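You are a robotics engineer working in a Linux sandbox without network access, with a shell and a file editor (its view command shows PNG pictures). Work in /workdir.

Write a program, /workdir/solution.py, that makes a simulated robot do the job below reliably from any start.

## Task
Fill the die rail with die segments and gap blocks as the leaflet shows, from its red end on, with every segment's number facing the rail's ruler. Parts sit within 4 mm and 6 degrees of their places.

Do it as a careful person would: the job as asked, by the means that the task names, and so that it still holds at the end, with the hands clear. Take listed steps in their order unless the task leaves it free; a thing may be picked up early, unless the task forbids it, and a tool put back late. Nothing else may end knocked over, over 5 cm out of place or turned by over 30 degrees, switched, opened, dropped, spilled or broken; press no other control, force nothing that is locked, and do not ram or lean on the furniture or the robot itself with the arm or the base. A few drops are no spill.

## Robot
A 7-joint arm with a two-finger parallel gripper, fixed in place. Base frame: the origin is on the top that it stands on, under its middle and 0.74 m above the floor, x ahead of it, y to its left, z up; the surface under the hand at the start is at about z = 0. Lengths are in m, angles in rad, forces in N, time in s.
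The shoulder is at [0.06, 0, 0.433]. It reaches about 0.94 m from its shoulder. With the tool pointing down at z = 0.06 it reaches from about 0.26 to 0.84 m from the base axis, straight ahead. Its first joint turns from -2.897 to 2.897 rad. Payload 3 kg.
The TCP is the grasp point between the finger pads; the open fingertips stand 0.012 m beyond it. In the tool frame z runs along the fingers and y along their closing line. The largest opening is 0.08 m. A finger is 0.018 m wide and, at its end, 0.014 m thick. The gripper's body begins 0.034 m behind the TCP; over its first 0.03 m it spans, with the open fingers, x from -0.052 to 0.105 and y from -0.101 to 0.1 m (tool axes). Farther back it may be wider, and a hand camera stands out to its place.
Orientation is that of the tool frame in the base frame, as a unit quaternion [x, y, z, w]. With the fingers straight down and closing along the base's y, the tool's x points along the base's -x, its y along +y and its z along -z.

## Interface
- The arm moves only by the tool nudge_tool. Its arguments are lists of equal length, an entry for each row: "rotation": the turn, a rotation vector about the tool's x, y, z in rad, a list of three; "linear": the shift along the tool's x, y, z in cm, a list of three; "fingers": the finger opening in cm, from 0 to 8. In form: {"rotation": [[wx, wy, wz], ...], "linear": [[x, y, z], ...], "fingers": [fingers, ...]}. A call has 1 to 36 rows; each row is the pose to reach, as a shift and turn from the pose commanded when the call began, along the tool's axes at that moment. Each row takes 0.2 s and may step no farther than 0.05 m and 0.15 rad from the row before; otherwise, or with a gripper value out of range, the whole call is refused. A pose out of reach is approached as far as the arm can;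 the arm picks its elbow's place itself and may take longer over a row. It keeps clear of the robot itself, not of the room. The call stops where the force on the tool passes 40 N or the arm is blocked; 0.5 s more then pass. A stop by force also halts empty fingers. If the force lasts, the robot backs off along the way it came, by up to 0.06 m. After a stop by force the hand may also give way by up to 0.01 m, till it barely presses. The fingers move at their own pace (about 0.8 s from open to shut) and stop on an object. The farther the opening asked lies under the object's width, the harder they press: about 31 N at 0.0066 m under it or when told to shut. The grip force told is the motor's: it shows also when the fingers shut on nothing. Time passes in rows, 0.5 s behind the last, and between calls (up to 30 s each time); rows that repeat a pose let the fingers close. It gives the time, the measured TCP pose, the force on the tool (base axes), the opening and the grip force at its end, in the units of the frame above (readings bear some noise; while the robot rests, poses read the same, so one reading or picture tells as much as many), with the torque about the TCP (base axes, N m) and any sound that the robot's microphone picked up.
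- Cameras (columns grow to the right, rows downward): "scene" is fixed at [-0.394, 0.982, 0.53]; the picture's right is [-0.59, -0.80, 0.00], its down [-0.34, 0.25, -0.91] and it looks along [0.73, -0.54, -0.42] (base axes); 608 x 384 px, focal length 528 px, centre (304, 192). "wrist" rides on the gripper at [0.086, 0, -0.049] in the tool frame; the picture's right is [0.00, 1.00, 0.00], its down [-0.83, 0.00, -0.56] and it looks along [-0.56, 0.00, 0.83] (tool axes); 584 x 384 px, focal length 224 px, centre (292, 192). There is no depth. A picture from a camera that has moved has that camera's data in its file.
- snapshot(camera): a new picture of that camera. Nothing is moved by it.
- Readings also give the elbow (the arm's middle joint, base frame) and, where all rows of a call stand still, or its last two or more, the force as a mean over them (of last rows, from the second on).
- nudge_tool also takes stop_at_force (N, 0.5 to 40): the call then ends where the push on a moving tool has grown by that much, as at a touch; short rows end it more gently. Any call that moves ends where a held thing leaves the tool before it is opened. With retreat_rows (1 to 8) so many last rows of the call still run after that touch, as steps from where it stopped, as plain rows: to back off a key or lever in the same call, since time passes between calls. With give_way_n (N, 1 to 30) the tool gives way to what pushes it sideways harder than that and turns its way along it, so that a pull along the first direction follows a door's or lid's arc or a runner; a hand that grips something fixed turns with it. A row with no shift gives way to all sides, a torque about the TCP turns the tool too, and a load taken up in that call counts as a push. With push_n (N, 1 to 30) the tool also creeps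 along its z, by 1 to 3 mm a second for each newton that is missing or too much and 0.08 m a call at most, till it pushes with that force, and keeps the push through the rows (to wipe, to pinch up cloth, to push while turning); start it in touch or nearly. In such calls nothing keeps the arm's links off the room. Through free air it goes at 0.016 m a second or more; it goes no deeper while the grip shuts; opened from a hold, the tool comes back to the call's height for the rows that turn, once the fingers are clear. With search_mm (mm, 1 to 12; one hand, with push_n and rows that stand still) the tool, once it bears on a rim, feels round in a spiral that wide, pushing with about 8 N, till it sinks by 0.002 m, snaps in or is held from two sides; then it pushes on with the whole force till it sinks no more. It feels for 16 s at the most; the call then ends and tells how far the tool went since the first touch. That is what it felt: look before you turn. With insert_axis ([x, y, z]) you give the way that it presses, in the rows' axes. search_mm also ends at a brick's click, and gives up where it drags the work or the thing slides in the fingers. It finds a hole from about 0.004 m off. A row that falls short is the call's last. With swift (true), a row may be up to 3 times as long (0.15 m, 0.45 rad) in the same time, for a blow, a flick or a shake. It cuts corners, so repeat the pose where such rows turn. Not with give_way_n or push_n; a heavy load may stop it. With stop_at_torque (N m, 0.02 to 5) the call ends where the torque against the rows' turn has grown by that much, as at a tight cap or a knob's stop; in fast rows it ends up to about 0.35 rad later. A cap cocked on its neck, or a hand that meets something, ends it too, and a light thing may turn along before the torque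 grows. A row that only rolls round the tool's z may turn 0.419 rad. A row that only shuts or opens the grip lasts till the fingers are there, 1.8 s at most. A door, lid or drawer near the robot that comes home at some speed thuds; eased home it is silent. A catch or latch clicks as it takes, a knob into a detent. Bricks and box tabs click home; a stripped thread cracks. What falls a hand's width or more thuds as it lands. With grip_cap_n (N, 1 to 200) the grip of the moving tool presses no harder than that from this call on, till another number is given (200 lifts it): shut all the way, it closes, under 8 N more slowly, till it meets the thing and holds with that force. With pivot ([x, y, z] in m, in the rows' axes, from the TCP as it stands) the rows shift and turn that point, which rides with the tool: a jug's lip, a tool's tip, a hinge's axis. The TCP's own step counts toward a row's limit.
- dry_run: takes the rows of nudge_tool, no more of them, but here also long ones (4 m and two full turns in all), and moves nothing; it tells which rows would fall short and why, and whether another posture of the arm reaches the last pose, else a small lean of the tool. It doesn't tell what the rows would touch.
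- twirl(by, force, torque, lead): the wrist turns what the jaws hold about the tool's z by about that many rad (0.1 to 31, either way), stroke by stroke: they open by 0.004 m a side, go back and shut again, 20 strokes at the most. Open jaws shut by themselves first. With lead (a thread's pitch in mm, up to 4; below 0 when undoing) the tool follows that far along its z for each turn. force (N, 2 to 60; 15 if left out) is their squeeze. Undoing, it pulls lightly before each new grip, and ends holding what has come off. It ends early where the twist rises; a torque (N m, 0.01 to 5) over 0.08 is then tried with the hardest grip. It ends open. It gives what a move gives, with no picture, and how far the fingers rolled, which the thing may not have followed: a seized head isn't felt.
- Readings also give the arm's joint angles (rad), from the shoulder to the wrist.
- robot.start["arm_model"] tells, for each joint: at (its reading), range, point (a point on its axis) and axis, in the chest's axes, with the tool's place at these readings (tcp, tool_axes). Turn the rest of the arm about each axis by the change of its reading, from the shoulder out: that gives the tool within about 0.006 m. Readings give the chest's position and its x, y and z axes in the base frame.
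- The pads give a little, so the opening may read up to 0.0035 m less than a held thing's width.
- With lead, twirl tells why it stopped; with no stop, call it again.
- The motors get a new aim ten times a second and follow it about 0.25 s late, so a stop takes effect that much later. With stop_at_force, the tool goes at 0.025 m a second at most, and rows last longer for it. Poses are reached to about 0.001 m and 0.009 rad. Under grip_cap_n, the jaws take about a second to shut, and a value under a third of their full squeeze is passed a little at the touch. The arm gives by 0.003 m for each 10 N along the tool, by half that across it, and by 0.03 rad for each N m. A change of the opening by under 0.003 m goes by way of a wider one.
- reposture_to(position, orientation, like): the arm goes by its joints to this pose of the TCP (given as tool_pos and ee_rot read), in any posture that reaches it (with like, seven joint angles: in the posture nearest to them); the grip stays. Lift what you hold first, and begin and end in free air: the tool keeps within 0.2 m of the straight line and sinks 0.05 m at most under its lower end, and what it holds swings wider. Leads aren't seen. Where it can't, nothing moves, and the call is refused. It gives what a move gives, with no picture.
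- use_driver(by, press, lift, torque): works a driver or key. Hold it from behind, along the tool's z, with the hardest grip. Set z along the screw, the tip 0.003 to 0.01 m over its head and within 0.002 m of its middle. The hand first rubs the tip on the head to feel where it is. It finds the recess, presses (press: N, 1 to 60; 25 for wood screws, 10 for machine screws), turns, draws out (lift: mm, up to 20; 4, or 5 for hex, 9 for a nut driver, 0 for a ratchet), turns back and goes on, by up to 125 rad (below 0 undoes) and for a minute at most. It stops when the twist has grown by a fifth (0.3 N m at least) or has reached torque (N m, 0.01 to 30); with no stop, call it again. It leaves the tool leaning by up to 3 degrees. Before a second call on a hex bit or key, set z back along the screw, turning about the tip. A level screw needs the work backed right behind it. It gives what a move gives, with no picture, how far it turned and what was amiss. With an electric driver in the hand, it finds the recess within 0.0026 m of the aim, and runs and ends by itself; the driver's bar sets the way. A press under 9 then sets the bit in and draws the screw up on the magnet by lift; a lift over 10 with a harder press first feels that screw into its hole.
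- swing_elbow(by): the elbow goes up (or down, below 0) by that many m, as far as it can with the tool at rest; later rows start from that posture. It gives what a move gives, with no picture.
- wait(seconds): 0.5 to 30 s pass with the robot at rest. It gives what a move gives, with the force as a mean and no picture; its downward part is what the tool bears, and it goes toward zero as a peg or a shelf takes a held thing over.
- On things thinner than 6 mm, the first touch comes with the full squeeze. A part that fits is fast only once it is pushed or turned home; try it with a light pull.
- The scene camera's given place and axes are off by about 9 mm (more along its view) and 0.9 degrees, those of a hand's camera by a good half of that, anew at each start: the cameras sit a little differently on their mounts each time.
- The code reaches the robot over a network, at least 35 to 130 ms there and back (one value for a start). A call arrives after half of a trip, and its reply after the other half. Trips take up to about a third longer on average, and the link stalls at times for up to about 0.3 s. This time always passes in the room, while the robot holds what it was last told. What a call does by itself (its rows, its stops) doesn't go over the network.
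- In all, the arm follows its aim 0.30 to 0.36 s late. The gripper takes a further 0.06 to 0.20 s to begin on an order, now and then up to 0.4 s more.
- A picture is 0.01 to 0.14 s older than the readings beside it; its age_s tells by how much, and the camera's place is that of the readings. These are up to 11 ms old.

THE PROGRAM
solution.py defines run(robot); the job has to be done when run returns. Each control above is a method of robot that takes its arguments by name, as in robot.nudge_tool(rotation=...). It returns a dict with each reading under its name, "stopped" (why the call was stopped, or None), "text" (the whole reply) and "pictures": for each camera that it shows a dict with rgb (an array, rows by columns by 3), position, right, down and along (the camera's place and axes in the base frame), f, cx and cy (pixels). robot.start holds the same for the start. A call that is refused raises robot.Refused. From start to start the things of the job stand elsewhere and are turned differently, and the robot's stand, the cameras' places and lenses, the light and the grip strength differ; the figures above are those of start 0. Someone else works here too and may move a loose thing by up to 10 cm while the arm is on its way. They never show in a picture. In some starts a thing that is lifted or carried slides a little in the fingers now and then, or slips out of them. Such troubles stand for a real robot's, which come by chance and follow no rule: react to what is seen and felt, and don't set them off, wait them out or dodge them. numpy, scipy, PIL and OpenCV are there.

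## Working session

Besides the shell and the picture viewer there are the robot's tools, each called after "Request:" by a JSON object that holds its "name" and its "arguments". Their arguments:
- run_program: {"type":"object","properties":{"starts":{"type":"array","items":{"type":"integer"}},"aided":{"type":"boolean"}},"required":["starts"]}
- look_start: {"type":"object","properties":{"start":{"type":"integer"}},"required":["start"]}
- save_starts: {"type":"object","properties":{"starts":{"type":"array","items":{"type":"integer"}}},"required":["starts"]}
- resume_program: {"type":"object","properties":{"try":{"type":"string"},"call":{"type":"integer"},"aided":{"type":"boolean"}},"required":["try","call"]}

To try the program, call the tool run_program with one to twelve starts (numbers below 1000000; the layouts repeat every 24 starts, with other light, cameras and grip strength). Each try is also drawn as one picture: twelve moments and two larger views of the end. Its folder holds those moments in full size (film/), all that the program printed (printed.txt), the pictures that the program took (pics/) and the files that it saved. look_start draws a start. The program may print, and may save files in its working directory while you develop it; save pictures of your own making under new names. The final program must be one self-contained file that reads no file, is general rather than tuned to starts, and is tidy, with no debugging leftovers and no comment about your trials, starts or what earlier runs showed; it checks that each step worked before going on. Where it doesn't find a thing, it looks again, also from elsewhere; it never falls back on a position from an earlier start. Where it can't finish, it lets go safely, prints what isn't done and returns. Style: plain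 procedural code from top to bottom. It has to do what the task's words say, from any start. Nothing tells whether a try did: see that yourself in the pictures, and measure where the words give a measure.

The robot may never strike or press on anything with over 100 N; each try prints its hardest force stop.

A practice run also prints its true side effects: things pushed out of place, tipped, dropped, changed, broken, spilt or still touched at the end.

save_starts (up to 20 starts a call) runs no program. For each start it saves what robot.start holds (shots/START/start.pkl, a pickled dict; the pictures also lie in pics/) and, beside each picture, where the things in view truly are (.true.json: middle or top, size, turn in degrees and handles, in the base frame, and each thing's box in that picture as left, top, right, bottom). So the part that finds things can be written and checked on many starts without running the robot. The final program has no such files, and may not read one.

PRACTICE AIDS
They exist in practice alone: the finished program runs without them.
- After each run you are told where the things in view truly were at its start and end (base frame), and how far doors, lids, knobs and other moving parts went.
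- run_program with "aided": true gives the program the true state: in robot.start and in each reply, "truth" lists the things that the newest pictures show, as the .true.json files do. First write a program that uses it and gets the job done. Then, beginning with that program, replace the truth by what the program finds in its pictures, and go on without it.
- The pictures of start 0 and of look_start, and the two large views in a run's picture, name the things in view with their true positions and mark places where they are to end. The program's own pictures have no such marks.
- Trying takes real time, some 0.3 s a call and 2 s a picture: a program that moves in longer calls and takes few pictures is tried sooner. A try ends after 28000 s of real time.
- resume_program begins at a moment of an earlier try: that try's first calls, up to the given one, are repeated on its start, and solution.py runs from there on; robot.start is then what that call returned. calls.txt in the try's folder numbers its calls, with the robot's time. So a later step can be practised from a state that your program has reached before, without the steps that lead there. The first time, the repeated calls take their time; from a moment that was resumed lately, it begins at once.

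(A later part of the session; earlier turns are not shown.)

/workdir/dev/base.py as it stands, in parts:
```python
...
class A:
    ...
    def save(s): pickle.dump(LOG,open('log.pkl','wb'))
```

Request:
{"name": "run_program", "arguments": {"starts": [174,175,176,177,179,180,181,183,184,185,186,188], "aided": false}}

```text
start 174: the program ran to its end; ended at 742 s after 324 calls; force stops 0; side effects: none; picture: runs/026_start174/film.png
truly, at the start (base frame, m): red die segment middle [0.177, 0.418, 0.021], turned 35.0 degrees; white die segment middle [0.179, 0.354, 0.021], turned -11.0 degrees; gap block middle [0.316, 0.402, 0.015], turned 78.0 degrees; blue die segment middle [0.339, 0.061, 0.021], turned -150.0 degrees; orange die segment middle [0.299, 0.68, 0.021], turned -3.0 degrees; green die segment middle [0.284, -0.031, 0.021], turned -51.0 degrees; gap block middle [0.309, 0.123, 0.015], turned -33.0 degrees; purple die segment middle [0.055, 0.663, 0.021], turned 7.0 degrees; black die segment middle [0.174, 0.516, 0.021], turned 138.0 degrees; leaflet middle [0.46, 0.351, 0.133], turned -93.0 degrees
truly, at the end (base frame, m): red die segment middle [0.115, 0.509, 0.043], turned -90.0 degrees; white die segment middle [0.115, 0.474, 0.043], turned -90.0 degrees; gap block middle [0.115, 0.452, 0.037], turned -90.0 degrees; blue die segment middle [0.115, 0.419, 0.043], turned -90.0 degrees; orange die segment middle [0.115, 0.392, 0.043], turned -90.0 degrees; green die segment middle [0.115, 0.369, 0.043], turned -90.0 degrees; gap block middle [0.115, 0.342, 0.037], turned 90.0 degrees; purple die segment middle [0.115, 0.317, 0.043], turned -90.0 degrees; black die segment middle [0.115, 0.287, 0.043],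 turned -90.0 degrees; leaflet middle [0.46, 0.351, 0.133], turned -93.0 degrees
The rail is filled: red, white, gap, blue, orange, green, gap, purple, black

start 175: the program ran to its end; ended at 681 s after 325 calls; force stops 0; side effects: none; picture: runs/026_start175/film.png
truly, at the start (base frame, m): red die segment middle [0.292, 0.468, 0.021], turned 162.0 degrees; white die segment middle [0.048, 0.235, 0.021], turned 29.0 degrees; gap block middle [0.339, 0.778, 0.015], turned -30.0 degrees; blue die segment middle [0.381, 0.068, 0.021], turned 122.0 degrees; orange die segment middle [0.313, 0.637, 0.021], turned 176.0 degrees; gap block middle [0.394, -0.008, 0.015], turned -51.0 degrees; purple die segment middle [0.194, 0.375, 0.021], turned -113.0 degrees; black die segment middle [0.25, 0.373, 0.021], turned -91.0 degrees; pink die segment middle [0.23, 0.59, 0.03], turned -90.0 degrees; leaflet middle [0.448, 0.364, 0.133], turned -93.0 degrees
truly, at the end (base frame, m): red die segment middle [0.115, 0.459, 0.043], turned -90.0 degrees; white die segment middle [0.115, 0.424, 0.043], turned -90.0 degrees; gap block middle [0.115, 0.292, 0.037], turned -90.0 degrees; blue die segment middle [0.115, 0.369, 0.043], turned -90.0 degrees; orange die segment middle [0.115, 0.342, 0.043], turned -90.0 degrees; green die segment middle [0.115, 0.319, 0.043], turned -90.0 degrees; gap block middle [0.115, 0.401, 0.037], turned -90.0 degrees; purple die segment middle [0.115, 0.267, 0.043], turned -90.0 degrees; black die segment middle [0.115, 0.237, 0.043], turned -90.0 degrees; pink die segment middle [0.23, 0.59, 0.03], turned -90.0 degrees; leaflet middle [0.448, 0.364, 0.133], turned -93.0 degrees
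The rail is filled: red, white, gap, blue, orange, green, gap, purple, black

start 176: the program ran to its end; ended at 625 s after 286 calls; force stops 0; side effects: none; picture: runs/026_start176/film.png
truly, at the start (base frame, m): red die segment middle [0.47, 0.168, 0.021], turned -149.0 degrees; white die segment middle [0.736, -0.232, 0.016], turned -35.0 degrees; gap block middle [0.266, -0.054, 0.015], turned 124.0 degrees; blue die segment middle [0.559, -0.168, 0.021], turned -59.0 degrees; orange die segment middle [0.485, -0.145, 0.021], turned -150.0 degrees; green die segment middle [0.605, -0.208, 0.03], turned 133.0 degrees; gap block middle [0.643, -0.407, 0.015], turned 100.0 degrees; purple die segment middle [0.693, -0.177, 0.021], turned -105.0 degrees; black die segment middle [0.578, -0.103, 0.021], turned 138.0 degrees; pink die segment middle [0.382, 0.014, 0.03], turned -45.0 degrees; leaflet middle [0.777, -0.043, 0.133], turned -39.0 degrees
truly, at the end (base frame, m): red die segment middle [0.393, -0.16, 0.043], turned -45.0 degrees; white die segment middle [0.418, -0.185, 0.043], turned -45.0 degrees; gap block middle [0.511, -0.278, 0.037], turned 135.0 degrees; blue die segment middle [0.457, -0.223, 0.043], turned -45.0 degrees; orange die segment middle [0.476, -0.243, 0.043], turned -45.0 degrees; green die segment middle [0.492, -0.259, 0.043], turned -45.0 degrees; gap block middle [0.434, -0.201, 0.037], turned 135.0 degrees; purple die segment middle [0.529, -0.296, 0.043], turned -45.0 degrees; black die segment middle [0.55, -0.317, 0.043], turned -45.0 degrees; pink die segment middle [0.382, 0.014, 0.03], turned -45.0 degrees; leaflet middle [0.777, -0.043, 0.133], turned -39.0 degrees
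The rail is filled: red, white, gap, blue, orange, green, gap, purple, black

start 177: the program ran to its end; ended at 1033 s after 471 calls; force stops 0; side effects: none; picture: runs/026_start177/film.png
truly, at the start (base frame, m): red die segment middle [0.343, 0.65, 0.021], turned 153.0 degrees; white die segment middle [0.212, 0.334, 0.021], turned 56.0 degrees; gap block middle [0.132, 0.791, 0.015], turned -103.0 degrees; blue die segment middle [0.209, 0.164, 0.016], turned 118.0 degrees; orange die segment middle [0.349, 0.4, 0.021], turned 33.0 degrees; green die segment middle [0.206, 0.098, 0.016], turned 114.0 degrees; gap block middle [0.353, 0.095, 0.015], turned -148.0 degrees; purple die segment middle [0.084, 0.581, 0.021], turned -169.0 degrees; black die segment middle [0.283, 0.374, 0.021], turned 62.0 degrees; pink die segment middle [0.28, 0.64, 0.03], turned -90.0 degrees
truly, at the end (base frame, m): red die segment middle [0.165, 0.509, 0.043], turned -90.0 degrees; white die segment middle [0.165, 0.474, 0.043], turned -90.0 degrees; gap block middle [0.165, 0.342, 0.037], turned 90.0 degrees; blue die segment middle [0.165, 0.419, 0.043], turned -90.0 degrees; orange die segment middle [0.165, 0.392, 0.043], turned -90.0 degrees; green die segment middle [0.165, 0.369, 0.043], turned -90.0 degrees; gap block middle [0.165, 0.452, 0.037], turned -90.0 degrees; purple die segment middle [0.165, 0.317, 0.043], turned -90.0 degrees; black die segment middle [0.165, 0.286, 0.043], turned -90.0 degrees; pink die segment middle [0.28, 0.64, 0.03], turned -90.0 degrees
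The rail is filled: red, white, gap, blue, orange, green, gap, purple, black

start 179: the program ran to its end; ended at 1225 s after 544 calls; force stops 0; side effects: none; picture: runs/026_start179/film.png
truly, at the start (base frame, m): red die segment middle [0.395, 0.549, 0.021], turned -165.0 degrees; white die segment middle [0.492, 0.016, 0.021], turned -144.0 degrees; gap block middle [0.279, 0.508, 0.015], turned 115.0 degrees; blue die segment middle [0.266, 0.364, 0.021], turned 114.0 degrees; orange die segment middle [0.264, 0.459, 0.016], turned -90.0 degrees; green die segment middle [0.366, 0.298, 0.021], turned 78.0 degrees; gap block middle [0.4, 0.214, 0.015], turned 114.0 degrees; purple die segment middle [0.383, 0.705, 0.021], turned 141.0 degrees; black die segment middle [0.513, -0.071, 0.021], turned -105.0 degrees; leaflet middle [0.574, 0.327, 0.133], turned -79.0 degrees
truly, at the end (base frame, m): red die segment middle [0.215, 0.459, 0.043], turned -90.0 degrees; white die segment middle [0.215, 0.424, 0.043], turned -90.0 degrees; gap block middle [0.215, 0.291, 0.037], turned 90.0 degrees; blue die segment middle [0.215, 0.369, 0.043], turned -90.0 degrees; orange die segment middle [0.215, 0.341, 0.043], turned -90.0 degrees; green die segment middle [0.215, 0.319, 0.043], turned -90.0 degrees; gap block middle [0.215, 0.401, 0.037], turned -90.0 degrees; purple die segment middle [0.215, 0.266, 0.043], turned -90.0 degrees; black die segment middle [0.215, 0.236, 0.043], turned -90.0 degrees; leaflet middle [0.579, 0.33, 0.133], turned -78.0 degrees
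The rail is filled: red, white, gap, blue, orange, green, gap, purple, black

start 180: the program ran to its end; ended at 1275 s after 530 calls; force stops 0; side effects: none; picture: runs/026_start180/film.png
truly, at the start (base frame, m): red die segment middle [0.441, 0.617, 0.021], turned -32.0 degrees; white die segment middle [0.422, 0.013, 0.021], turned 97.0 degrees; gap block middle [0.161, 0.608, 0.015], turned -91.0 degrees; blue die segment middle [0.338, 0.338, 0.021], turned 66.0 degrees; orange die segment middle [0.379, 0.461, 0.021], turned 98.0 degrees; green die segment middle [0.401, 0.161, 0.021], turned 81.0 degrees; gap block middle [0.275, -0.072, 0.015], turned 144.0 degrees; purple die segment middle [0.284, 0.342, 0.021], turned -166.0 degrees; black die segment middle [0.411, -0.055, 0.016], turned -93.0 degrees; leaflet middle [0.566, 0.31, 0.133], turned -81.0 degrees; teal die segment middle [0.33, -0.08, 0.03], turned -90.0 degrees
truly, at the end (base frame, m): red die segment middle [0.215, 0.459, 0.043], turned -90.0 degrees; white die segment middle [0.215, 0.424, 0.043], turned -90.0 degrees; gap block middle [0.215, 0.401, 0.037], turned -90.0 degrees; blue die segment middle [0.215, 0.369, 0.043], turned -90.0 degrees; orange die segment middle [0.215, 0.341, 0.043], turned -90.0 degrees; green die segment middle [0.215, 0.319, 0.043], turned -90.0 degrees; gap block middle [0.215, 0.291, 0.037], turned -90.0 degrees; purple die segment middle [0.215, 0.266, 0.043], turned -90.0 degrees; black die segment middle [0.215, 0.236, 0.043], turned -90.0 degrees; leaflet middle [0.566, 0.31, 0.133], turned -81.0 degrees; teal die segment middle [0.33, -0.08, 0.03], turned -90.0 degrees
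Not done: placing orange, green, gap, purple, black, as the orange part can't be found

start 181: the program ran to its end; ended at 608 s after 272 calls; force stops 0; side effects: none; picture: runs/026_start181/film.png
truly, at the start (base frame, m): red die segment middle [0.156, 0.708, 0.021], turned 82.0 degrees; white die segment middle [0.519, 0.15, 0.021], turned -29.0 degrees; gap block middle [0.235, 0.695, 0.015], turned -148.0 degrees; blue die segment middle [0.39, 0.658, 0.021], turned -114.0 degrees; orange die segment middle [0.142, 0.634, 0.021], turned 78.0 degrees; green die segment middle [0.295, 0.457, 0.021], turned -110.0 degrees; gap block middle [0.403, 0.121, 0.016], turned -71.0 degrees; purple die segment middle [0.401, 0.523, 0.021], turned 67.0 degrees; black die segment middle [0.263, 0.361, 0.021], turned 170.0 degrees; leaflet middle [0.583, 0.498, 0.133], turned -95.0 degrees; teal die segment middle [0.33, 0.02, 0.03], turned -90.0 degrees
truly, at the end (base frame, m): red die segment middle [0.215, 0.559, 0.043], turned -90.0 degrees; white die segment middle [0.215, 0.524, 0.043], turned -90.0 degrees; gap block middle [0.215, 0.501, 0.037], turned -90.0 degrees; blue die segment middle [0.215, 0.469, 0.043], turned -90.0 degrees; orange die segment middle [0.215, 0.441, 0.043], turned -90.0 degrees; green die segment middle [0.215, 0.419, 0.043], turned -90.0 degrees; gap block middle [0.215, 0.391, 0.037], turned 90.0 degrees; purple die segment middle [0.215, 0.366, 0.043], turned -90.0 degrees; black die segment middle [0.215, 0.336, 0.043], turned -90.0 degrees; leaflet middle [0.583, 0.498, 0.133], turned -95.0 degrees; teal die segment middle [0.33, 0.02, 0.03], turned -90.0 degrees
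The rail is filled: red, white, gap, blue, orange, green, gap, purple, black

start 183: the program ran to its end; ended at 1551 s after 688 calls; force stops 0; side effects: none; picture: runs/026_start183/film.png
truly, at the start (base frame, m): red die segment middle [0.274, 0.216, 0.021], turned -157.0 degrees; white die segment middle [0.684, 0.353, 0.016], turned 0.0 degrees; gap block middle [0.425, 0.342, 0.015], turned -133.0 degrees; blue die segment middle [0.351, 0.348, 0.016], turned -35.0 degrees; orange die segment middle [0.208, 0.358, 0.021], turned 171.0 degrees; green die segment middle [0.536, 0.226, 0.021], turned 42.0 degrees; gap block middle [0.77, 0.206, 0.015], turned 15.0 degrees; purple die segment middle [0.476, 0.331, 0.021], turned 177.0 degrees; black die segment middle [0.403, 0.232, 0.021], turned 38.0 degrees; leaflet middle [0.357, 0.508, 0.133], turned 4.0 degrees; pink die segment middle [0.16, 0.28, 0.03], turned 0.0 degrees
truly, at the end (base frame, m): red die segment middle [0.291, 0.165, 0.043], turned 0.0 degrees; white die segment middle [0.326, 0.165, 0.043], turned 0.0 degrees; gap block middle [0.349, 0.165, 0.037], turned 0.0 degrees; blue die segment middle [0.381, 0.165, 0.043], turned 0.0 degrees; orange die segment middle [0.408, 0.165, 0.043], turned 0.0 degrees; green die segment middle [0.431, 0.165, 0.043], turned 0.0 degrees; gap block middle [0.458, 0.165, 0.037], turned 0.0 degrees; purple die segment middle [0.484, 0.165, 0.043], turned 0.0 degrees; black die segment middle [0.514, 0.165, 0.043], turned 0.0 degrees; leaflet middle [0.357, 0.508, 0.133], turned 4.0 degrees; pink die segment middle [0.16, 0.28, 0.03], turned 0.0 degrees
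Not done: placing orange, green, gap, purple, black, as the orange part can't be found

start 184: the program ran to its end; ended at 830 s after 382 calls; force stops 0; side effects: none; picture: runs/026_start184/film.png
truly, at the start (base frame, m): red die segment middle [0.778, 0.108, 0.021], turned -137.0 degrees; white die segment middle [0.291, -0.285, 0.021], turned -145.0 degrees; gap block middle [0.629, 0.268, 0.015], turned 19.0 degrees; blue die segment middle [0.484, -0.062, 0.021], turned 79.0 degrees; orange die segment middle [0.648, 0.084, 0.021], turned 119.0 degrees; green die segment middle [0.452, 0.041, 0.021], turned -137.0 degrees; gap block middle [0.144, -0.247, 0.015], turned -112.0 degrees; purple die segment middle [0.541, -0.013, 0.021], turned -110.0 degrees; black die segment middle [0.379, -0.016, 0.021], turned 135.0 degrees; pink die segment middle [0.651, 0.184, 0.03], turned -135.0 degrees
truly, at the end (base frame, m): red die segment middle [0.477, 0.172, 0.043], turned -135.0 degrees; white die segment middle [0.452, 0.148, 0.043], turned -135.0 degrees; gap block middle [0.436, 0.132, 0.037], turned -135.0 degrees; blue die segment middle [0.413, 0.109, 0.043], turned -135.0 degrees; orange die segment middle [0.394, 0.089, 0.043], turned -135.0 degrees; green die segment middle [0.452, 0.041, 0.021], turned -137.0 degrees; gap block middle [0.144, -0.247, 0.015], turned -112.0 degrees; purple die segment middle [0.541, -0.013, 0.021], turned -110.0 degrees; black die segment middle [0.379, -0.016, 0.021], turned 135.0 degrees; pink die segment middle [0.651, 0.184, 0.03], turned -135.0 degrees
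Not done: placing orange, green, gap, purple, black, as the orange part can't be found

start 185: the program ran to its end; ended at 1216 s after 569 calls; force stops 0; side effects: none; picture: runs/026_start185/film.png
truly, at the start (base frame, m): red die segment middle [0.28, 0.322, 0.016], turned 176.0 degrees; white die segment middle [0.417, -0.051, 0.021], turned -177.0 degrees; gap block middle [0.201, 0.754, 0.015], turned 78.0 degrees; blue die segment middle [0.388, 0.269, 0.021], turned -131.0 degrees; orange die segment middle [0.411, 0.685, 0.021], turned 27.0 degrees; green die segment middle [0.207, -0.05, 0.021], turned -6.0 degrees; gap block middle [0.264, 0.102, 0.016], turned -55.0 degrees; purple die segment middle [0.289, 0.367, 0.021], turned 93.0 degrees; black die segment middle [0.273, 0.206, 0.021], turned -123.0 degrees; leaflet middle [0.572, 0.434, 0.133], turned -93.0 degrees; teal die segment middle [0.33, -0.08, 0.03], turned -90.0 degrees
truly, at the end (base frame, m): red die segment middle [0.215, 0.459, 0.043], turned -90.0 degrees; white die segment middle [0.215, 0.424, 0.043], turned -90.0 degrees; gap block middle [0.215, 0.401, 0.037], turned -90.0 degrees; blue die segment middle [0.215, 0.369, 0.043], turned -90.0 degrees; orange die segment middle [0.215, 0.341, 0.043], turned -90.0 degrees; green die segment middle [0.215, 0.319, 0.043], turned -90.0 degrees; purple die segment middle [0.215, 0.266, 0.043], turned -90.0 degrees; black die segment middle [0.215, 0.236, 0.043], turned -90.0 degrees; leaflet middle [0.572, 0.434, 0.133], turned -93.0 degrees; teal die segment middle [0.33, -0.08, 0.03], turned -90.0 degrees
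The rail is filled: red, white, gap, blue, orange, green, gap, purple, black

start 186: the program ran to its end; ended at 614 s after 279 calls; force stops 0; side effects: none; picture: runs/026_start186/film.png
truly, at the start (base frame, m): red die segment middle [0.374, -0.34, 0.021], turned -112.0 degrees; white die segment middle [0.043, -0.368, 0.021], turned -144.0 degrees; gap block middle [0.491, -0.34, 0.015], turned -59.0 degrees; blue die segment middle [0.404, -0.25, 0.021], turned -2.0 degrees; orange die segment middle [0.69, -0.356, 0.021], turned -84.0 degrees; green die segment middle [0.317, -0.342, 0.021], turned -8.0 degrees; gap block middle [0.211, -0.222, 0.015], turned -93.0 degrees; purple die segment middle [0.223, -0.348, 0.021], turned -118.0 degrees; black die segment middle [0.141, -0.377, 0.021], turned -114.0 degrees; leaflet middle [0.401, -0.518, 0.133], turned -172.0 degrees; teal die segment middle [-0.03, -0.28, 0.03], turned -180.0 degrees
truly, at the end (base frame, m): red die segment middle [0.509, -0.165, 0.043], turned -180.0 degrees; white die segment middle [0.474, -0.165, 0.043], turned -180.0 degrees; gap block middle [0.452, -0.165, 0.037], turned -180.0 degrees; blue die segment middle [0.419, -0.165, 0.043], turned -180.0 degrees; orange die segment middle [0.392, -0.165, 0.043], turned -180.0 degrees; green die segment middle [0.369, -0.165, 0.043], turned -180.0 degrees; gap block middle [0.342, -0.165, 0.037], turned 0.0 degrees; purple die segment middle [0.317, -0.165, 0.043], turned -180.0 degrees; black die segment middle [0.286, -0.165, 0.043], turned -180.0 degrees; leaflet middle [0.401, -0.518, 0.133], turned -172.0 degrees; teal die segment middle [-0.03, -0.28, 0.03], turned -180.0 degrees
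The rail is filled: red, white, gap, blue, orange, green, gap, purple, black

start 188: the program ran to its end; ended at 717 s after 338 calls; force stops 0; side effects: none; picture: runs/026_start188/film.png
truly, at the start (base frame, m): red die segment middle [0.268, 0.47, 0.021], turned -109.0 degrees; white die segment middle [0.4, 0.058, 0.021], turned 37.0 degrees; gap block middle [0.292, 0.348, 0.015], turned -137.0 degrees; blue die segment middle [0.351, 0.325, 0.021], turned 110.0 degrees; orange die segment middle [0.384, 0.777, 0.021], turned -136.0 degrees; green die segment middle [0.386, 0.263, 0.021], turned 54.0 degrees; gap block middle [0.401, -0.01, 0.015], turned 9.0 degrees; purple die segment middle [0.409, 0.531, 0.021], turned -147.0 degrees; black die segment middle [0.403, 0.462, 0.021], turned 7.0 degrees; leaflet middle [0.567, 0.271, 0.133], turned -85.0 degrees; pink die segment middle [0.33, 0.59, 0.03], turned -90.0 degrees
truly, at the end (base frame, m): red die segment middle [0.215, 0.459, 0.043], turned -90.0 degrees; white die segment middle [0.215, 0.424, 0.043], turned -90.0 degrees; gap block middle [0.215, 0.292, 0.037], turned 90.0 degrees; blue die segment middle [0.215, 0.369, 0.043], turned -90.0 degrees; orange die segment middle [0.215, 0.342, 0.043], turned -90.0 degrees; green die segment middle [0.215, 0.319, 0.043], turned -90.0 degrees; gap block middle [0.215, 0.402, 0.037], turned 90.0 degrees; purple die segment middle [0.215, 0.267, 0.043], turned -90.0 degrees; black die segment middle [0.215, 0.236, 0.043], turned -90.0 degrees; leaflet middle [0.567, 0.271, 0.133], turned -85.0 degrees; pink die segment middle [0.33, 0.59, 0.03], turned -90.0 degrees
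The rail is filled: red, white, gap, blue, orange, green, gap, purple, black
```

```bash
cd /workdir && grep -n "DEV" src/*.py | cut -c1-220; cat dev/shim.py; cat dev/mk.sh; ls dev
```

```text
src/d_move.py:11:    world.force = np.array(reply.get("mean force", reply["contact_force"]))  # DEV
src/d_move.py:19:    if not there: print('    short', length(world.tool[:3, 3] - target[:3, 3]).round(1), (reply["stopped"] or reply["text"][-200:])[:90], 'call', len(world.robot.log) - 1)  # DEV
src/d_move.py:115:        print('    no route')  # DEV
src/d_move.py:129:                print('    refused', world.robot.log[-1][2])  # DEV
src/f_fixtures.py:60:            print('found', round(score, 2))  # DEV
src/g_parts.py:285:            print('  guess', len(views), [(o.kind, round(o.score, 1), round(o.support, 2), round(o.merit, 1), 'L' * int(leans(o))) for o in [part] + rest[:1]], place(inverse(world.rail.at), middle_of(p
src/g_parts.py:325:        print('spot', round(smooth.max(), 1), place(inverse(world.rail.at), spot[None])[0].round())  # DEV
src/g_parts.py:350:        print('  confirm: no view')  # DEV
src/g_parts.py:356:    print('  confirm', len(views), [(o.kind, round(o.score, 1), round(o.support, 2)) for o in (same, best)], 'rival' * int(rivals(same, best)), 'shift', length(middle_of(same.at) - spot).round(1), 'beh
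src/g_parts.py:405:        print('  ink', list(KINDS)[misses.argmin()], np.sort(misses)[:2].round(2))  # DEV
src/j_work.py:29:            print('  at grip', (inverse(tool) @ world.tool)[:3, 3].round(1), turn_of(inverse(tool) @ world.tool).round(1), world.force)  # DEV
src/j_work.py:32:            print('  gripped', round(world.gap, 1), plan.width, world.force)  # DEV
src/j_work.py:36:                print('  lifted', round(world.gap, 1), world.force)  # DEV
src/j_work.py:39:        print('  pick failed', round(world.gap, 1))  # DEV
src/j_work.py:70:    print('  in hand', (hold @ inverse(world.hold))[:3, 3].round(1), turn_of(hold @ inverse(world.hold)).round(1), round(drift(world, hold), 1), round(score, 2))  # DEV
src/j_work.py:91:            if not free: print('  throat', (inverse(landing.at) @ world.tool @ world.hold)[:3, 3].round(1), world.force)  # DEV
src/j_work.py:94:        print('  lowered', round(lead, 1), offsets[0], (inverse(landing.at) @ world.tool @ world.hold)[:3, 3].round(1), world.force)  # DEV
src/j_work.py:99:            print('  slid', (inverse(landing.at) @ world.tool @ world.hold)[:3, 3].round(1), world.force)  # DEV
src/j_work.py:115:    print('  set down', (inverse(landing.at) @ world.tool @ world.hold)[:3, 3].round(1), world.force)  # DEV
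src/j_work.py:172:    print('  abandon', round(world.gap, 1))  # DEV
src/j_work.py:186:        print('  DRAG', part.kind, plan.opening, plan.stroke[:3, 3].round(), 'call', len(world.robot.log))  # DEV
src/j_work.py:192:            print('  dragged', (world.tool - touch)[:3, 3].round(), world.force)  # DEV
src/j_work.py:246:            print(len(world.parts) - len(loose) - sum(p.kind in ('pink', 'teal') for p in world.parts), part.kind, 'XYZ'[np.abs(plan.hold[1, :3]).argmax()], 'tilt %.0f' % np.degrees(np.arccos(-(part.at 
src/j_work.py:262:            print('inspect')  # DEV
src/j_work.py:277:        print('restock', found)  # DEV
src/j_work.py:288:    robot.world = world  # DEV
src/j_work.py:294:        print('survey', len(world.views), world.mount[:3, 3].round(1), turn_of(world.mount).round(2))  # DEV
src/j_work.py:297:        print('stock', len(world.views), [part.kind for part in world.parts])  # DEV


# ---- development shim (not part of the final program)
import pickle as _pk, time as _time, traceback as _tb
class _Cap(BaseException): pass
class _Rec:
    def __init__(s, robot):
        s._r = robot; s.start = robot.start; s.Refused = robot.Refused; s.log = [('start', {}, robot.start)]; s.states = {}; s.t = _time.time()
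    def __getattr__(s, name):
        f = getattr(s._r, name)
        def call(**k):
            w = s.world
            if len(s.log) > 1200: raise _Cap()
            s.states[len(s.log)] = dict(mount=w.mount.copy(), fix=[f.at.copy() for f in w.fixtures], parts=[(p.kind, p.at.copy()) for p in w.parts], held=w.held and w.held.kind, hold=getattr(w, 'hold', None))
            try: r = f(**k)
            except s.Refused as e:
                s.log.append((name, k, e.args)); raise
            s.log.append((name, k, r)); return r
        return call
_run = run
def run(robot):
    rec = _Rec(robot); t = _time.time(); c = _time.process_time()
    import sys as _sys; _out = _sys.stdout; _sys.stdout = open('out.txt', 'w')
    np.set_printoptions(suppress=True, legacy='1.25')
    try: _run(rec)
    except (Exception, _Cap): print(_tb.format_exc())
    finally:
        _sys.stdout.close(); _sys.stdout = _out; print(''.join(open('out.txt').readlines()[-2:]).strip()[-200:])
        _pk.dump(rec.log, open('log.pkl', 'wb')); _pk.dump(rec.states, open('states.pkl', 'wb'))
        print('real %.0f s, cpu %.0f s, calls %d' % (_time.time() - t, _time.process_time() - c, len(rec.log)))
#!/bin/bash
cd /workdir; cat src/*.py "$@" > solution.py; python -m py_compile solution.py
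a.png
b.png
ba.py
base.py
both.sh
brief.sh
c.png
cal0.npy
chaos.py
chaos2.py
collect.py
dragtest.py
draw.py
final.sh
fit007.pkl
fit007b.pkl
grid.py
handview.py
i_plan_shove.py
lib.py
m0.png
m1.png
m2.png
m3.png
mk.sh
mont.py
rect.py
replay.py
shim.py
show.sh
sol_020.py
src_020
t_carve.py
t_cmd.py
t_col.py
t_conf.py
t_dims.py
t_find.py
t_fit.py
t_h.py
t_h2.py
t_h3.py
t_h4.py
t_h5.py
t_id.py
t_id2.py
t_ik.py
t_lab.py
t_lab2.py
t_leaf.py
t_leaf2.py
t_lens.py
t_mc.py
t_mc2.py
t_mc3.py
t_mc4.py
t_mc5.py
t_mc6.py
t_mos.py
t_plan.py
t_plan2.py
t_plate.py
t_plate2.py
t_r.py
t_rail.py
t_rail2.py
t_rail3.py
t_rt.py
t_show.py
t_tone.py
t_v.py
t_x.py
tones.pkl
wide.py
```

```bash
cd /workdir && head -5 runs/026_start184/calls.txt | cut -c1-300; sed -n 170,382p runs/026_start184/calls.txt | cut -c1-150 | grep -v reposture | head -120
```

```text
1 1.7 s nudge_tool
2 3.5 s reposture_to
3 3.6 s snapshot
4 5.2 s reposture_to
5 6.9 s reposture_to
170 337.9 s snapshot
171 343.1 s nudge_tool
172 344.6 s nudge_tool
173 347.3 s nudge_tool
178 353.4 s snapshot
179 355.6 s nudge_tool
180 359.9 s nudge_tool
181 361.4 s nudge_tool
182 363.9 s nudge_tool
183 365.4 s nudge_tool
184 367.5 s nudge_tool
185 367.6 s snapshot
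187 370.9 s snapshot
189 375.0 s snapshot
191 379.0 s snapshot
193 381.5 s snapshot
196 391.4 s snapshot
198 395.4 s snapshot
200 397.4 s snapshot
202 401.5 s snapshot
207 408.5 s snapshot
209 412.9 s snapshot
212 416.4 s snapshot
214 418.2 s snapshot
218 425.9 s snapshot
221 432.7 s snapshot
225 441.6 s snapshot
227 446.6 s snapshot
230 453.4 s snapshot
233 457.1 s snapshot
236 460.2 s snapshot
238 464.2 s snapshot
241 468.6 s snapshot
244 472.2 s snapshot
246 476.4 s snapshot
248 478.4 s snapshot
251 483.8 s snapshot
253 487.7 s snapshot
256 496.1 s snapshot
258 500.4 s snapshot
262 513.0 s snapshot
265 520.6 s snapshot
271 538.4 s snapshot
278 559.0 s snapshot
280 562.9 s snapshot
282 564.7 s snapshot
285 568.7 s snapshot
287 572.0 s snapshot
290 577.7 s snapshot
292 580.0 s snapshot
295 583.9 s snapshot
297 585.0 s snapshot
299 586.2 s snapshot
301 587.8 s snapshot
304 591.6 s snapshot
306 595.5 s snapshot
308 598.7 s snapshot
311 605.0 s snapshot
313 608.9 s snapshot
315 613.0 s snapshot
317 620.3 s snapshot
319 624.1 s snapshot
321 648.5 s snapshot
323 653.5 s snapshot
325 655.9 s snapshot
327 658.6 s snapshot
331 668.5 s snapshot
334 672.2 s snapshot
336 676.5 s snapshot
339 680.7 s snapshot
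341 684.9 s snapshot
344 690.4 s snapshot
346 694.3 s snapshot
349 706.2 s snapshot
351 710.5 s snapshot
355 718.5 s snapshot
358 726.3 s snapshot
364 746.9 s snapshot
368 768.3 s snapshot
370 770.8 s snapshot
372 777.6 s snapshot
376 807.4 s snapshot
379 814.1 s snapshot
```

View /workdir/runs/026_start184/film.png

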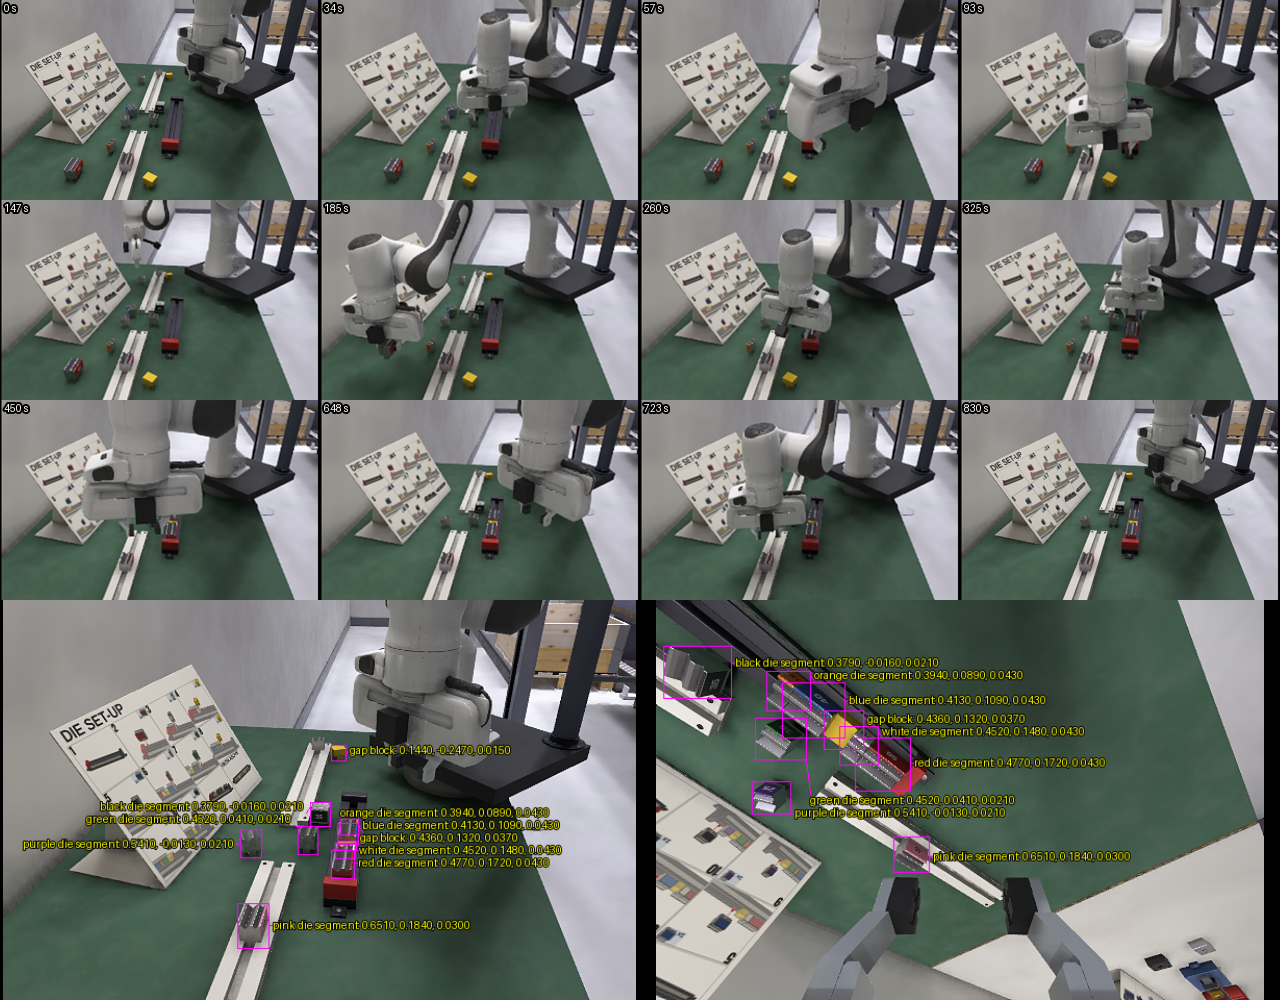

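```bash
cd /workdir && cat dev/lib.py | head -80; cat dev/t_conf.py; cat dev/show.sh dev/brief.sh; python3 - <<'E'
from PIL import Image
ims=[Image.open(f'runs/026_start184/pics/{n}_wrist.png') for n in (185,187,189,191)]
M=Image.new('RGB',(1168,768))
for i,m in enumerate(ims): M.paste(m,((i%2)*584,(i//2)*384))
M.save('dev/a.png')
E
cat runs/026_start184/pics/185_wrist.json
```

```text
import pickle,glob,json,sys,time,os
import numpy as np
np.set_printoptions(precision=2,suppress=True,linewidth=170)
def source(upto='z'):
    return ''.join(open(f).read() for f in sorted(glob.glob('/workdir/src/*.py')) if os.path.basename(f)[0]<=upto)
def load_src(g,upto='z'):
    open('/tmp/_sol%d.py'%os.getpid(),'w').write(source(upto))
    exec(compile(source(upto),'/tmp/_sol%d.py'%os.getpid(),'exec'),g)
def log_of(run): return pickle.load(open(f'/workdir/runs/{run}/log.pkl','rb'))
def pics_of(log): return [r['pictures'][k['camera']] for n,k,r in log if n=='snapshot']
def truth_of(log):
    th={}
    for n,k,r in log:
        if isinstance(r,dict):
            for t in r.get('truth') or []: th[t['name'],tuple(np.round(t['centre'],2))]=t
    return list(th.values())
WIDE={int(d.split('start')[1])%24:d.split('/')[-1] for p in('011','012','013') for d in glob.glob(f'/workdir/runs/{p}_*')}
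import sys;sys.path.insert(0,'dev')
from lib import *
load_src(globals());exec(open('dev/draw.py').read())
import io,contextlib
def conf(w,p,at=None):
    old=p.at;p.at=old if at is None else at;p.views=[]
    b=io.StringIO()
    with contextlib.redirect_stdout(b): r=confirm(w,p)
    p.at=old;return r,b.getvalue().strip()
for run in sys.argv[1:]:
    log=log_of(run);S=pickle.load(open(f'runs/{run}/states.pkl','rb'));n=[0,0,0,0];t=time.time()
    for i in S:
        if log[i][0]=='snapshot' and not S[i]['held'] and S[i]['parts'] and i+1 in S and i>75:
            w=world_at(run,i);w.views=w.views[-1:];w.sought=None
            p=min(w.parts,key=lambda p:length(middle_of(p.at)-w.tool[:3,3]));
            if w.gap>79 or length(middle_of(p.at)-w.tool[:3,3])>110: continue
            n[0]+=1;r,s=conf(w,p);tag=(i,p.kind,round(p.at[2,3]),round(p.at[2,2],1))
            if not r: n[1]+=1;print(' false no',tag,s)
            if p.kind!='gap':
                r,s=conf(w,p,p.at@flat(0,0,180.))
                if r: n[2]+=1;print(' flip passes',tag,s)
            r,s=conf(w,p,raised(p.at,9) if in_groove(w,p) else pose((5,4,0))@p.at)
            if r: n[3]+=1;print(' shift passes',tag,s)
    print(run,n,'%.0f s'%(time.time()-t))
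#!/bin/bash
# compact log: drops routine lines
sed -n '/^stock/,$p' runs/$1/out.txt | grep -v 'gripped\|lifted\|short.*force on\|at grip\|set down\|slid ' | python -c "
import sys,re
L=[l.rstrip() for l in sys.stdin]
o=[]
for i,l in enumerate(L):
    m=re.match(r\"  confirm (\d) \[\('(\w+)', (\S+), (\S+)\), \('(\w+)', (\S+), (\S+)\)\] (rival)? shift (\S+) behind (\S+) (\S+)\",l)
    if m and float(m[4])>.62 and float(m[9])<3 and float(m[10])<1.3 and float(m[11])<.5: continue
    m=re.match(r'  in hand \[(.*?)\] \[(.*?)\] \S+ (\S+)',l)
    if m and max(abs(float(x)) for x in (m[1]+' '+m[2]).split())<2.5 and float(m[3])>.58: continue
    if re.match(r'  lowered \S+ 0 \[ *\S+ +\S+ +-?[012]\.',l): continue
    o.append(re.sub(r' +',' ',l.replace(\"'\",'')))
print('\n'.join(o))"
#!/bin/bash
for r in "$@"; do echo == $r $(sed '/^stock/,$d' runs/$r/out.txt | grep -c 'short\|no route\|refused') early; dev/show.sh $r | grep -v '^spot\|^inspect\|^The rail is' | grep -v 'guess . \[([a-z]*, \(-\|0\.[0-5]\)' | sed 's/ cost.* call / @/; s/ tilt / t/; s/\[[-0-9. ]*\] op [0-9.]* //; s/; the commanded.*call/ @/; s/^stock \([0-9]*\).*/stock \1/' | cut -c1-110 | awk '/^[0-9] /{printf "%s | ",$0;next}{print}' ; echo; doneTraceback (most recent call last):
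  File "<stdin>", line 2, in <module>
    fp = builtins.open(filename, "rb")
FileNotFoundError: [Errno 2] No such file or directory: 'runs/026_start184/pics/185_wrist.png'
cat: runs/026_start184/pics/185_wrist.json: No such file or directory
```

View /workdir/dev/a.png

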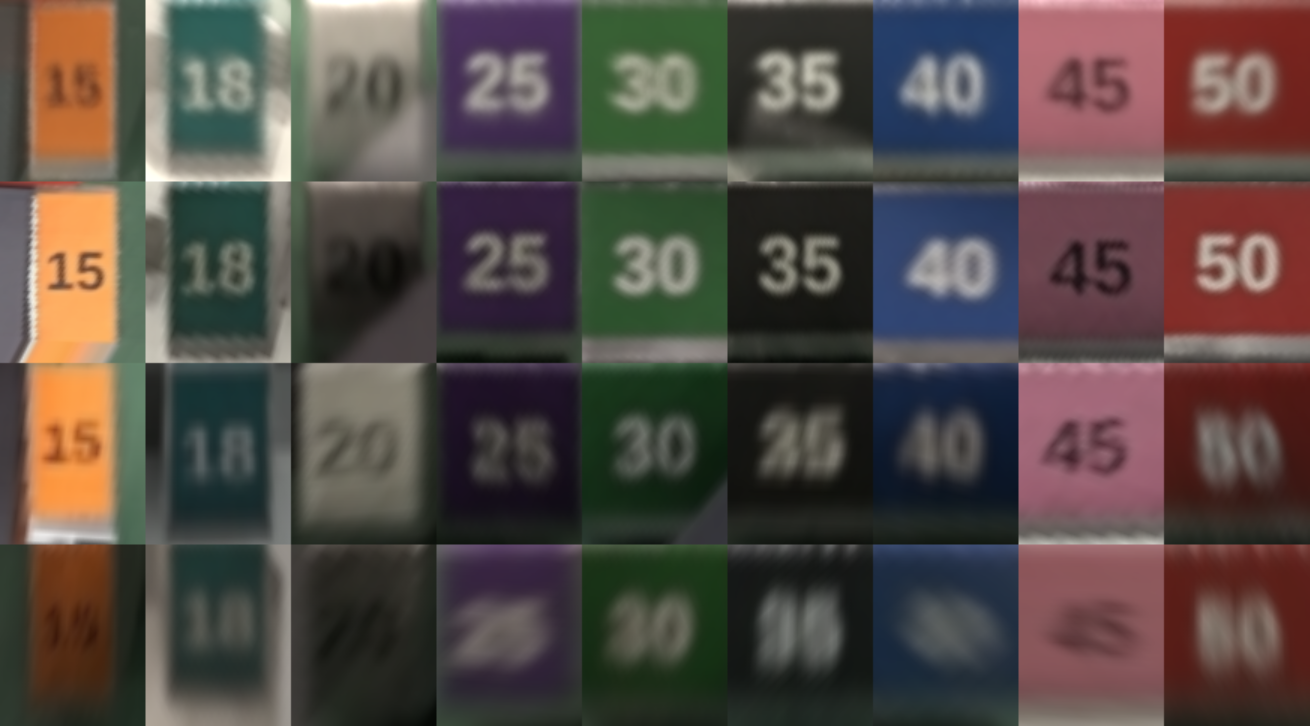

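```bash
cd /workdir && ls runs/026_start184/pics | grep png | tr '\n' ' '; cat dev/draw.py; bash dev/mk.sh dev/shim.py
```

```text
000_scene.png 000_wrist.png 003_wrist.png 007_wrist.png 011_wrist.png 016_wrist.png 019_wrist.png 024_wrist.png 025_wrist.png 028_wrist.png 030_wrist.png 033_wrist.png 035_wrist.png 037_wrist.png 041_wrist.png 045_wrist.png 048_wrist.png 050_wrist.png 053_wrist.png 059_wrist.png 064_wrist.png 067_wrist.png 074_wrist.png 076_wrist.png 079_wrist.png 084_wrist.png 088_wrist.png 091_wrist.png 093_wrist.png 096_wrist.png 102_wrist.png 107_wrist.png 114_wrist.png 124_wrist.png 132_wrist.png 139_wrist.png 153_wrist.png 161_wrist.png 166_wrist.png 175_wrist.png 183_wrist.png 186_wrist.png 194_wrist.png 202_wrist.png 206_wrist.png 215_wrist.png 223_wrist.png 225_wrist.png 227_wrist.png 229_wrist.png 232_wrist.png 235_wrist.png 237_wrist.png 239_wrist.png 241_wrist.png 247_wrist.png 249_wrist.png 252_wrist.png 254_wrist.png 259_wrist.png 262_wrist.png 266_wrist.png 268_wrist.png 272_wrist.png 275_wrist.png 278_wrist.png 280_wrist.png 283_wrist.png 286_wrist.png 289_wrist.png 291_wrist.png 294_wrist.png 296_wrist.png 299_wrist.png 301_wrist.png 306_wrist.png 309_wrist.png 316_wrist.png 323_wrist.png 325_wrist.png 327_wrist.png 331_wrist.png 333_wrist.png 336_wrist.png 338_wrist.png 341_wrist.png 343_wrist.png 345_wrist.png 347_wrist.png 350_wrist.png 352_wrist.png 355_wrist.png 358_wrist.png 360_wrist.png 362_wrist.png 364_wrist.png 366_wrist.png 369_wrist.png 371_wrist.png 373_wrist.png 375_wrist.png 379_wrist.png 382_wrist.png 384_wrist.png 387_wrist.png 390_wrist.png 393_wrist.png 395_wrist.png 398_wrist.png 400_wrist.png 404_wrist.png 408_wrist.png 414_wrist.png 419_wrist.png 421_wrist.png 423_wrist.png 428_wrist.png 431_wrist.png def overlay(view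,things,s=3,box=None,obst=None,gam=0.75):
    im=cv2.resize((255*(np.clip(getattr(view,'raw',view.rgb),0,255)/255)**gam).astype('u1'),None,fx=s,fy=s,interpolation=cv2.INTER_CUBIC)
    ob=solids(things,-0.6) if obst is None else obst
    for t in things:
        rim=visible_rim(view,t,ob)
        for u in project(view,place(t.at,rim[:,0]))[0]:
            cv2.circle(im,tuple(int(round(v)) for v in (u+.5)*s-.5),1,(255,0,255),-1)
    if box is not None:
        x0,y0,x1,y1=[max(int(v*s),0) for v in box]; im=im[y0:y1,x0:x1]
    return np.ascontiguousarray(im)
def world007():
    w=SimpleNamespace(mount=np.eye(4),views=[])
    for e in pickle.load(open('/workdir/runs/007_start0/log.pkl','rb')):
        if e['cam']!='wrist': continue
        s=e['state'];w.tool=pose(np.array(s['tool_pos'])*1000,Rotation.from_quat(s['ee_rot']).as_rotvec(degrees=True));w.gap=s['finger_gap']*1000
        v=view_from(w,e['pic']);v.raw=e['pic']['rgb'];w.views.append(v)
    return w
def world_of(log,upto=None):
    st=log[0][2];w=SimpleNamespace(mount=np.eye(4),views=[],mat=MAT,arm=arm_from(st),held=None,opening=80.)
    for n,k,r in log[:upto]:
        if not isinstance(r,dict): continue
        if 'tool_pos' in r: note(w,r)
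        if 'wrist' in (r.get('pictures') or {}):
            v=view_from(w,r['pictures']['wrist']);v.raw=r['pictures']['wrist']['rgb'];w.views.append(v)
    c=st['pictures']['scene'];w.look=1000*(c['position']+c['along']*(0.1-c['position'][2])/c['along'][2])
    return w
def true_fixtures(log):
    th=truth_of(log);d={t['name'].split()[0]:t for t in th}
    if 'teal' in d: t=d['teal'];c=flat(*np.array(t['centre'][:2])*1000,t['yaw'])@flat(-430,-115,0.)
    elif 'pink' in d: t=d['pink'];c=flat(*np.array(t['centre'][:2])*1000,t['yaw'])@flat(240,-115,0.)
    else: return None
    lf=d.get('leaflet')
    return c@flat(-134,0,0.),c@flat(-270,115,0.),c@flat(270,115,0.),None if lf is None else flat(*np.array(lf['centre'][:2])*1000,lf['yaw'])@flat(0,-96.5,0.)
def err(a,b):
    d=inverse(b)@a;return np.r_[d[:2,3],(turn_of(d)[2]+90)%180-90]
def fixed_world(run):
    log=log_of(run);w=world_of(log);w.views=w.views[1:];w.mount,ats=pickle.load(open(f'/workdir/runs/{run}/fix.pkl','rb'))
    w.fixtures=[SimpleNamespace(shape=s,at=a) for s,a in zip((RAIL,LEAFLET,RACK,RACK),ats)];w.rail,w.leaflet=w.fixtures[:2];w.racks=w.fixtures[2:]
    for v in w.views: v.at=v.given@w.mount
    w.truth=[t for t in truth_of(log) if t['name']!='leaflet'];w.parts=[];set_walls(w);w.floor=PARTS_TOP
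    return w
def true_part(t,side=1):
    kind=t['name'].split()[0];sh=part_shape(kind)
    return SimpleNamespace(kind=kind,shape=sh,at=flat(*np.array(t['centre'][:2])*1000,t['yaw'],t['centre'][2]*1000)@pose(turn=side*t['tilt']*X)@pose(-sh.top/2*Z))
def crop(view,things,c,half=45,size=220,obst=None):
    m,dp=project(view,c);r=half*view.focal/dp;s=size/(2*r)
    M=np.array([[s,0,size/2-s*m[0]],[0,s,size/2-s*m[1]]])
    im=cv2.warpAffine((255*(np.clip(getattr(view,'raw',view.rgb),0,255)/255)**.7).astype('u1'),M,(size,size),flags=cv2.INTER_CUBIC)
    for t in things:
        rim=visible_rim(view,t,solids([t],-.6) if obst is None else obst)
        if len(rim):
            for u in project(view,place(t.at,rim[:,0]))[0]:
                q=M@np.r_[u,1];cv2.circle(im,(int(round(q[0])),int(round(q[1]))),0,(255,0,255),-1)
    return im
def differs(a,b):
    if a.kind!=b.kind: return True
    d=inverse(a.at)@b.at;t=length(turn_of(d))
    if a.kind=='gap': t=min(t,length(turn_of(d@pose(turn=180*Z))))
    return t>35
_logs={}
def world_at(run,i):
    """world as it was just after call i (states are taken just before it)"""
    if run not in _logs: _logs.clear();_logs[run]=log_of(run),pickle.load(open(f'/workdir/runs/{run}/states.pkl','rb'))
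    log,S=_logs[run];s=S[i];w=world_of(log,i+1);w.camera=inverse(w.tool)@w.views[-1].given;w.views=w.views[1:];w.mount=s['mount']
    w.fixtures=[SimpleNamespace(shape=sh,at=a) for sh,a in zip((RAIL,LEAFLET,RACK,RACK),s['fix'])];w.rail,w.leaflet=w.fixtures[:2];w.racks=w.fixtures[2:]
    for v in w.views: v.at=v.given@w.mount
    w.parts=[new_part(*p) for p in s['parts']];w.hold=s['hold'];w.held=s['held'] and next(p for p in w.parts if p.kind==s['held']);set_walls(w);w.floor=PARTS_TOP
    w.truth=log[i][2].get('truth');w.log=log
    return w
```

Request:
{"name": "run_program", "arguments": {"starts": [180,183,184], "aided": false}}

```text
start 180: the program ran to its end; ended at 794 s after 340 calls; force stops 0; side effects: none; picture: runs/027_start180/film.png
truly, at the start (base frame, m): red die segment middle [0.441, 0.617, 0.021], turned -32.0 degrees; white die segment middle [0.422, 0.013, 0.021], turned 97.0 degrees; gap block middle [0.161, 0.608, 0.015], turned -91.0 degrees; blue die segment middle [0.338, 0.338, 0.021], turned 66.0 degrees; orange die segment middle [0.379, 0.461, 0.021], turned 98.0 degrees; green die segment middle [0.401, 0.161, 0.021], turned 81.0 degrees; gap block middle [0.275, -0.072, 0.015], turned 144.0 degrees; purple die segment middle [0.284, 0.342, 0.021], turned -166.0 degrees; black die segment middle [0.411, -0.055, 0.016], turned -93.0 degrees; leaflet middle [0.566, 0.31, 0.133], turned -81.0 degrees; teal die segment middle [0.33, -0.08, 0.03], turned -90.0 degrees
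truly, at the end (base frame, m): red die segment middle [0.215, 0.459, 0.043], turned -90.0 degrees; white die segment middle [0.215, 0.424, 0.043], turned -90.0 degrees; gap block middle [0.215, 0.401, 0.037], turned -90.0 degrees; blue die segment middle [0.215, 0.369, 0.043], turned -90.0 degrees; orange die segment middle [0.215, 0.341, 0.043], turned -90.0 degrees; green die segment middle [0.215, 0.319, 0.043], turned -90.0 degrees; gap block middle [0.215, 0.291, 0.037], turned -90.0 degrees; purple die segment middle [0.215, 0.266, 0.043], turned -90.0 degrees; black die segment middle [0.215, 0.236, 0.043], turned -90.0 degrees; leaflet middle [0.566, 0.31, 0.133], turned -81.0 degrees; teal die segment middle [0.33, -0.08, 0.03], turned -90.0 degrees
confirm 2 [('black', 3.4, 0.63), ('black', 3.4, 0.63)]  shift 0.4 behind 0.0 -1.8
The rail is filled: red, white, gap, blue, orange, green, gap, purple, black
real 2000 s, cpu 193 s, calls 341

start 183: the program ran to its end; ended at 837 s after 381 calls; force stops 0; side effects: none; picture: runs/027_start183/film.png
truly, at the start (base frame, m): red die segment middle [0.274, 0.216, 0.021], turned -157.0 degrees; white die segment middle [0.684, 0.353, 0.016], turned 0.0 degrees; gap block middle [0.425, 0.342, 0.015], turned -133.0 degrees; blue die segment middle [0.351, 0.348, 0.016], turned -35.0 degrees; orange die segment middle [0.208, 0.358, 0.021], turned 171.0 degrees; green die segment middle [0.536, 0.226, 0.021], turned 42.0 degrees; gap block middle [0.77, 0.206, 0.015], turned 15.0 degrees; purple die segment middle [0.476, 0.331, 0.021], turned 177.0 degrees; black die segment middle [0.403, 0.232, 0.021], turned 38.0 degrees; leaflet middle [0.357, 0.508, 0.133], turned 4.0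 degrees; pink die segment middle [0.16, 0.28, 0.03], turned 0.0 degrees
truly, at the end (base frame, m): red die segment middle [0.291, 0.165, 0.043], turned 0.0 degrees; white die segment middle [0.326, 0.165, 0.043], turned 0.0 degrees; gap block middle [0.458, 0.165, 0.037], turned 0.0 degrees; blue die segment middle [0.381, 0.165, 0.043], turned 0.0 degrees; orange die segment middle [0.408, 0.165, 0.043], turned 0.0 degrees; green die segment middle [0.431, 0.165, 0.043], turned 0.0 degrees; gap block middle [0.349, 0.165, 0.037], turned -180.0 degrees; purple die segment middle [0.483, 0.165, 0.043], turned 0.0 degrees; black die segment middle [0.513, 0.165, 0.043], turned 0.0 degrees; leaflet middle [0.357, 0.508, 0.133], turned 4.0 degrees; pink die segment middle [0.16, 0.28, 0.03], turned 0.0 degrees
confirm 4 [('black', 2.7, 0.71), ('black', 2.7, 0.71)]  shift 0.3 behind 0.0 -4.2
The rail is filled: red, white, gap, blue, orange, green, gap, purple, black
real 2158 s, cpu 193 s, calls 382

start 184: the program ran to its end; ended at 1125 s after 504 calls; force stops 0; side effects: none; picture: runs/027_start184/film.png
truly, at the start (base frame, m): red die segment middle [0.778, 0.108, 0.021], turned -137.0 degrees; white die segment middle [0.291, -0.285, 0.021], turned -145.0 degrees; gap block middle [0.629, 0.268, 0.015], turned 19.0 degrees; blue die segment middle [0.484, -0.062, 0.021], turned 79.0 degrees; orange die segment middle [0.648, 0.084, 0.021], turned 119.0 degrees; green die segment middle [0.452, 0.041, 0.021], turned -137.0 degrees; gap block middle [0.144, -0.247, 0.015], turned -112.0 degrees; purple die segment middle [0.541, -0.013, 0.021], turned -110.0 degrees; black die segment middle [0.379, -0.016, 0.021], turned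 135.0 degrees; pink die segment middle [0.651, 0.184, 0.03], turned -135.0 degrees
truly, at the end (base frame, m): red die segment middle [0.477, 0.172, 0.043], turned -135.0 degrees; white die segment middle [0.452, 0.148, 0.043], turned -135.0 degrees; gap block middle [0.436, 0.132, 0.037], turned -135.0 degrees; blue die segment middle [0.413, 0.109, 0.043], turned -135.0 degrees; orange die segment middle [0.394, 0.089, 0.043], turned -135.0 degrees; green die segment middle [0.377, 0.074, 0.043], turned -135.0 degrees; gap block middle [0.358, 0.054, 0.037], turned -135.0 degrees; purple die segment middle [0.341, 0.036, 0.043], turned -135.0 degrees; black die segment middle [0.319, 0.015, 0.043], turned -135.0 degrees; pink die segment middle [0.651, 0.184, 0.03], turned -135.0 degrees
guess 2 [('orange', 0.4, 0.23, 1.4, 'L'), ('orange', 0.5, 0.16, 0.7, 'L')] [ 293. -310.   43.] 0.9
Not done: placing orange, green, gap, purple, black, as the orange part can't be found
real 2602 s, cpu 291 s, calls 505
```

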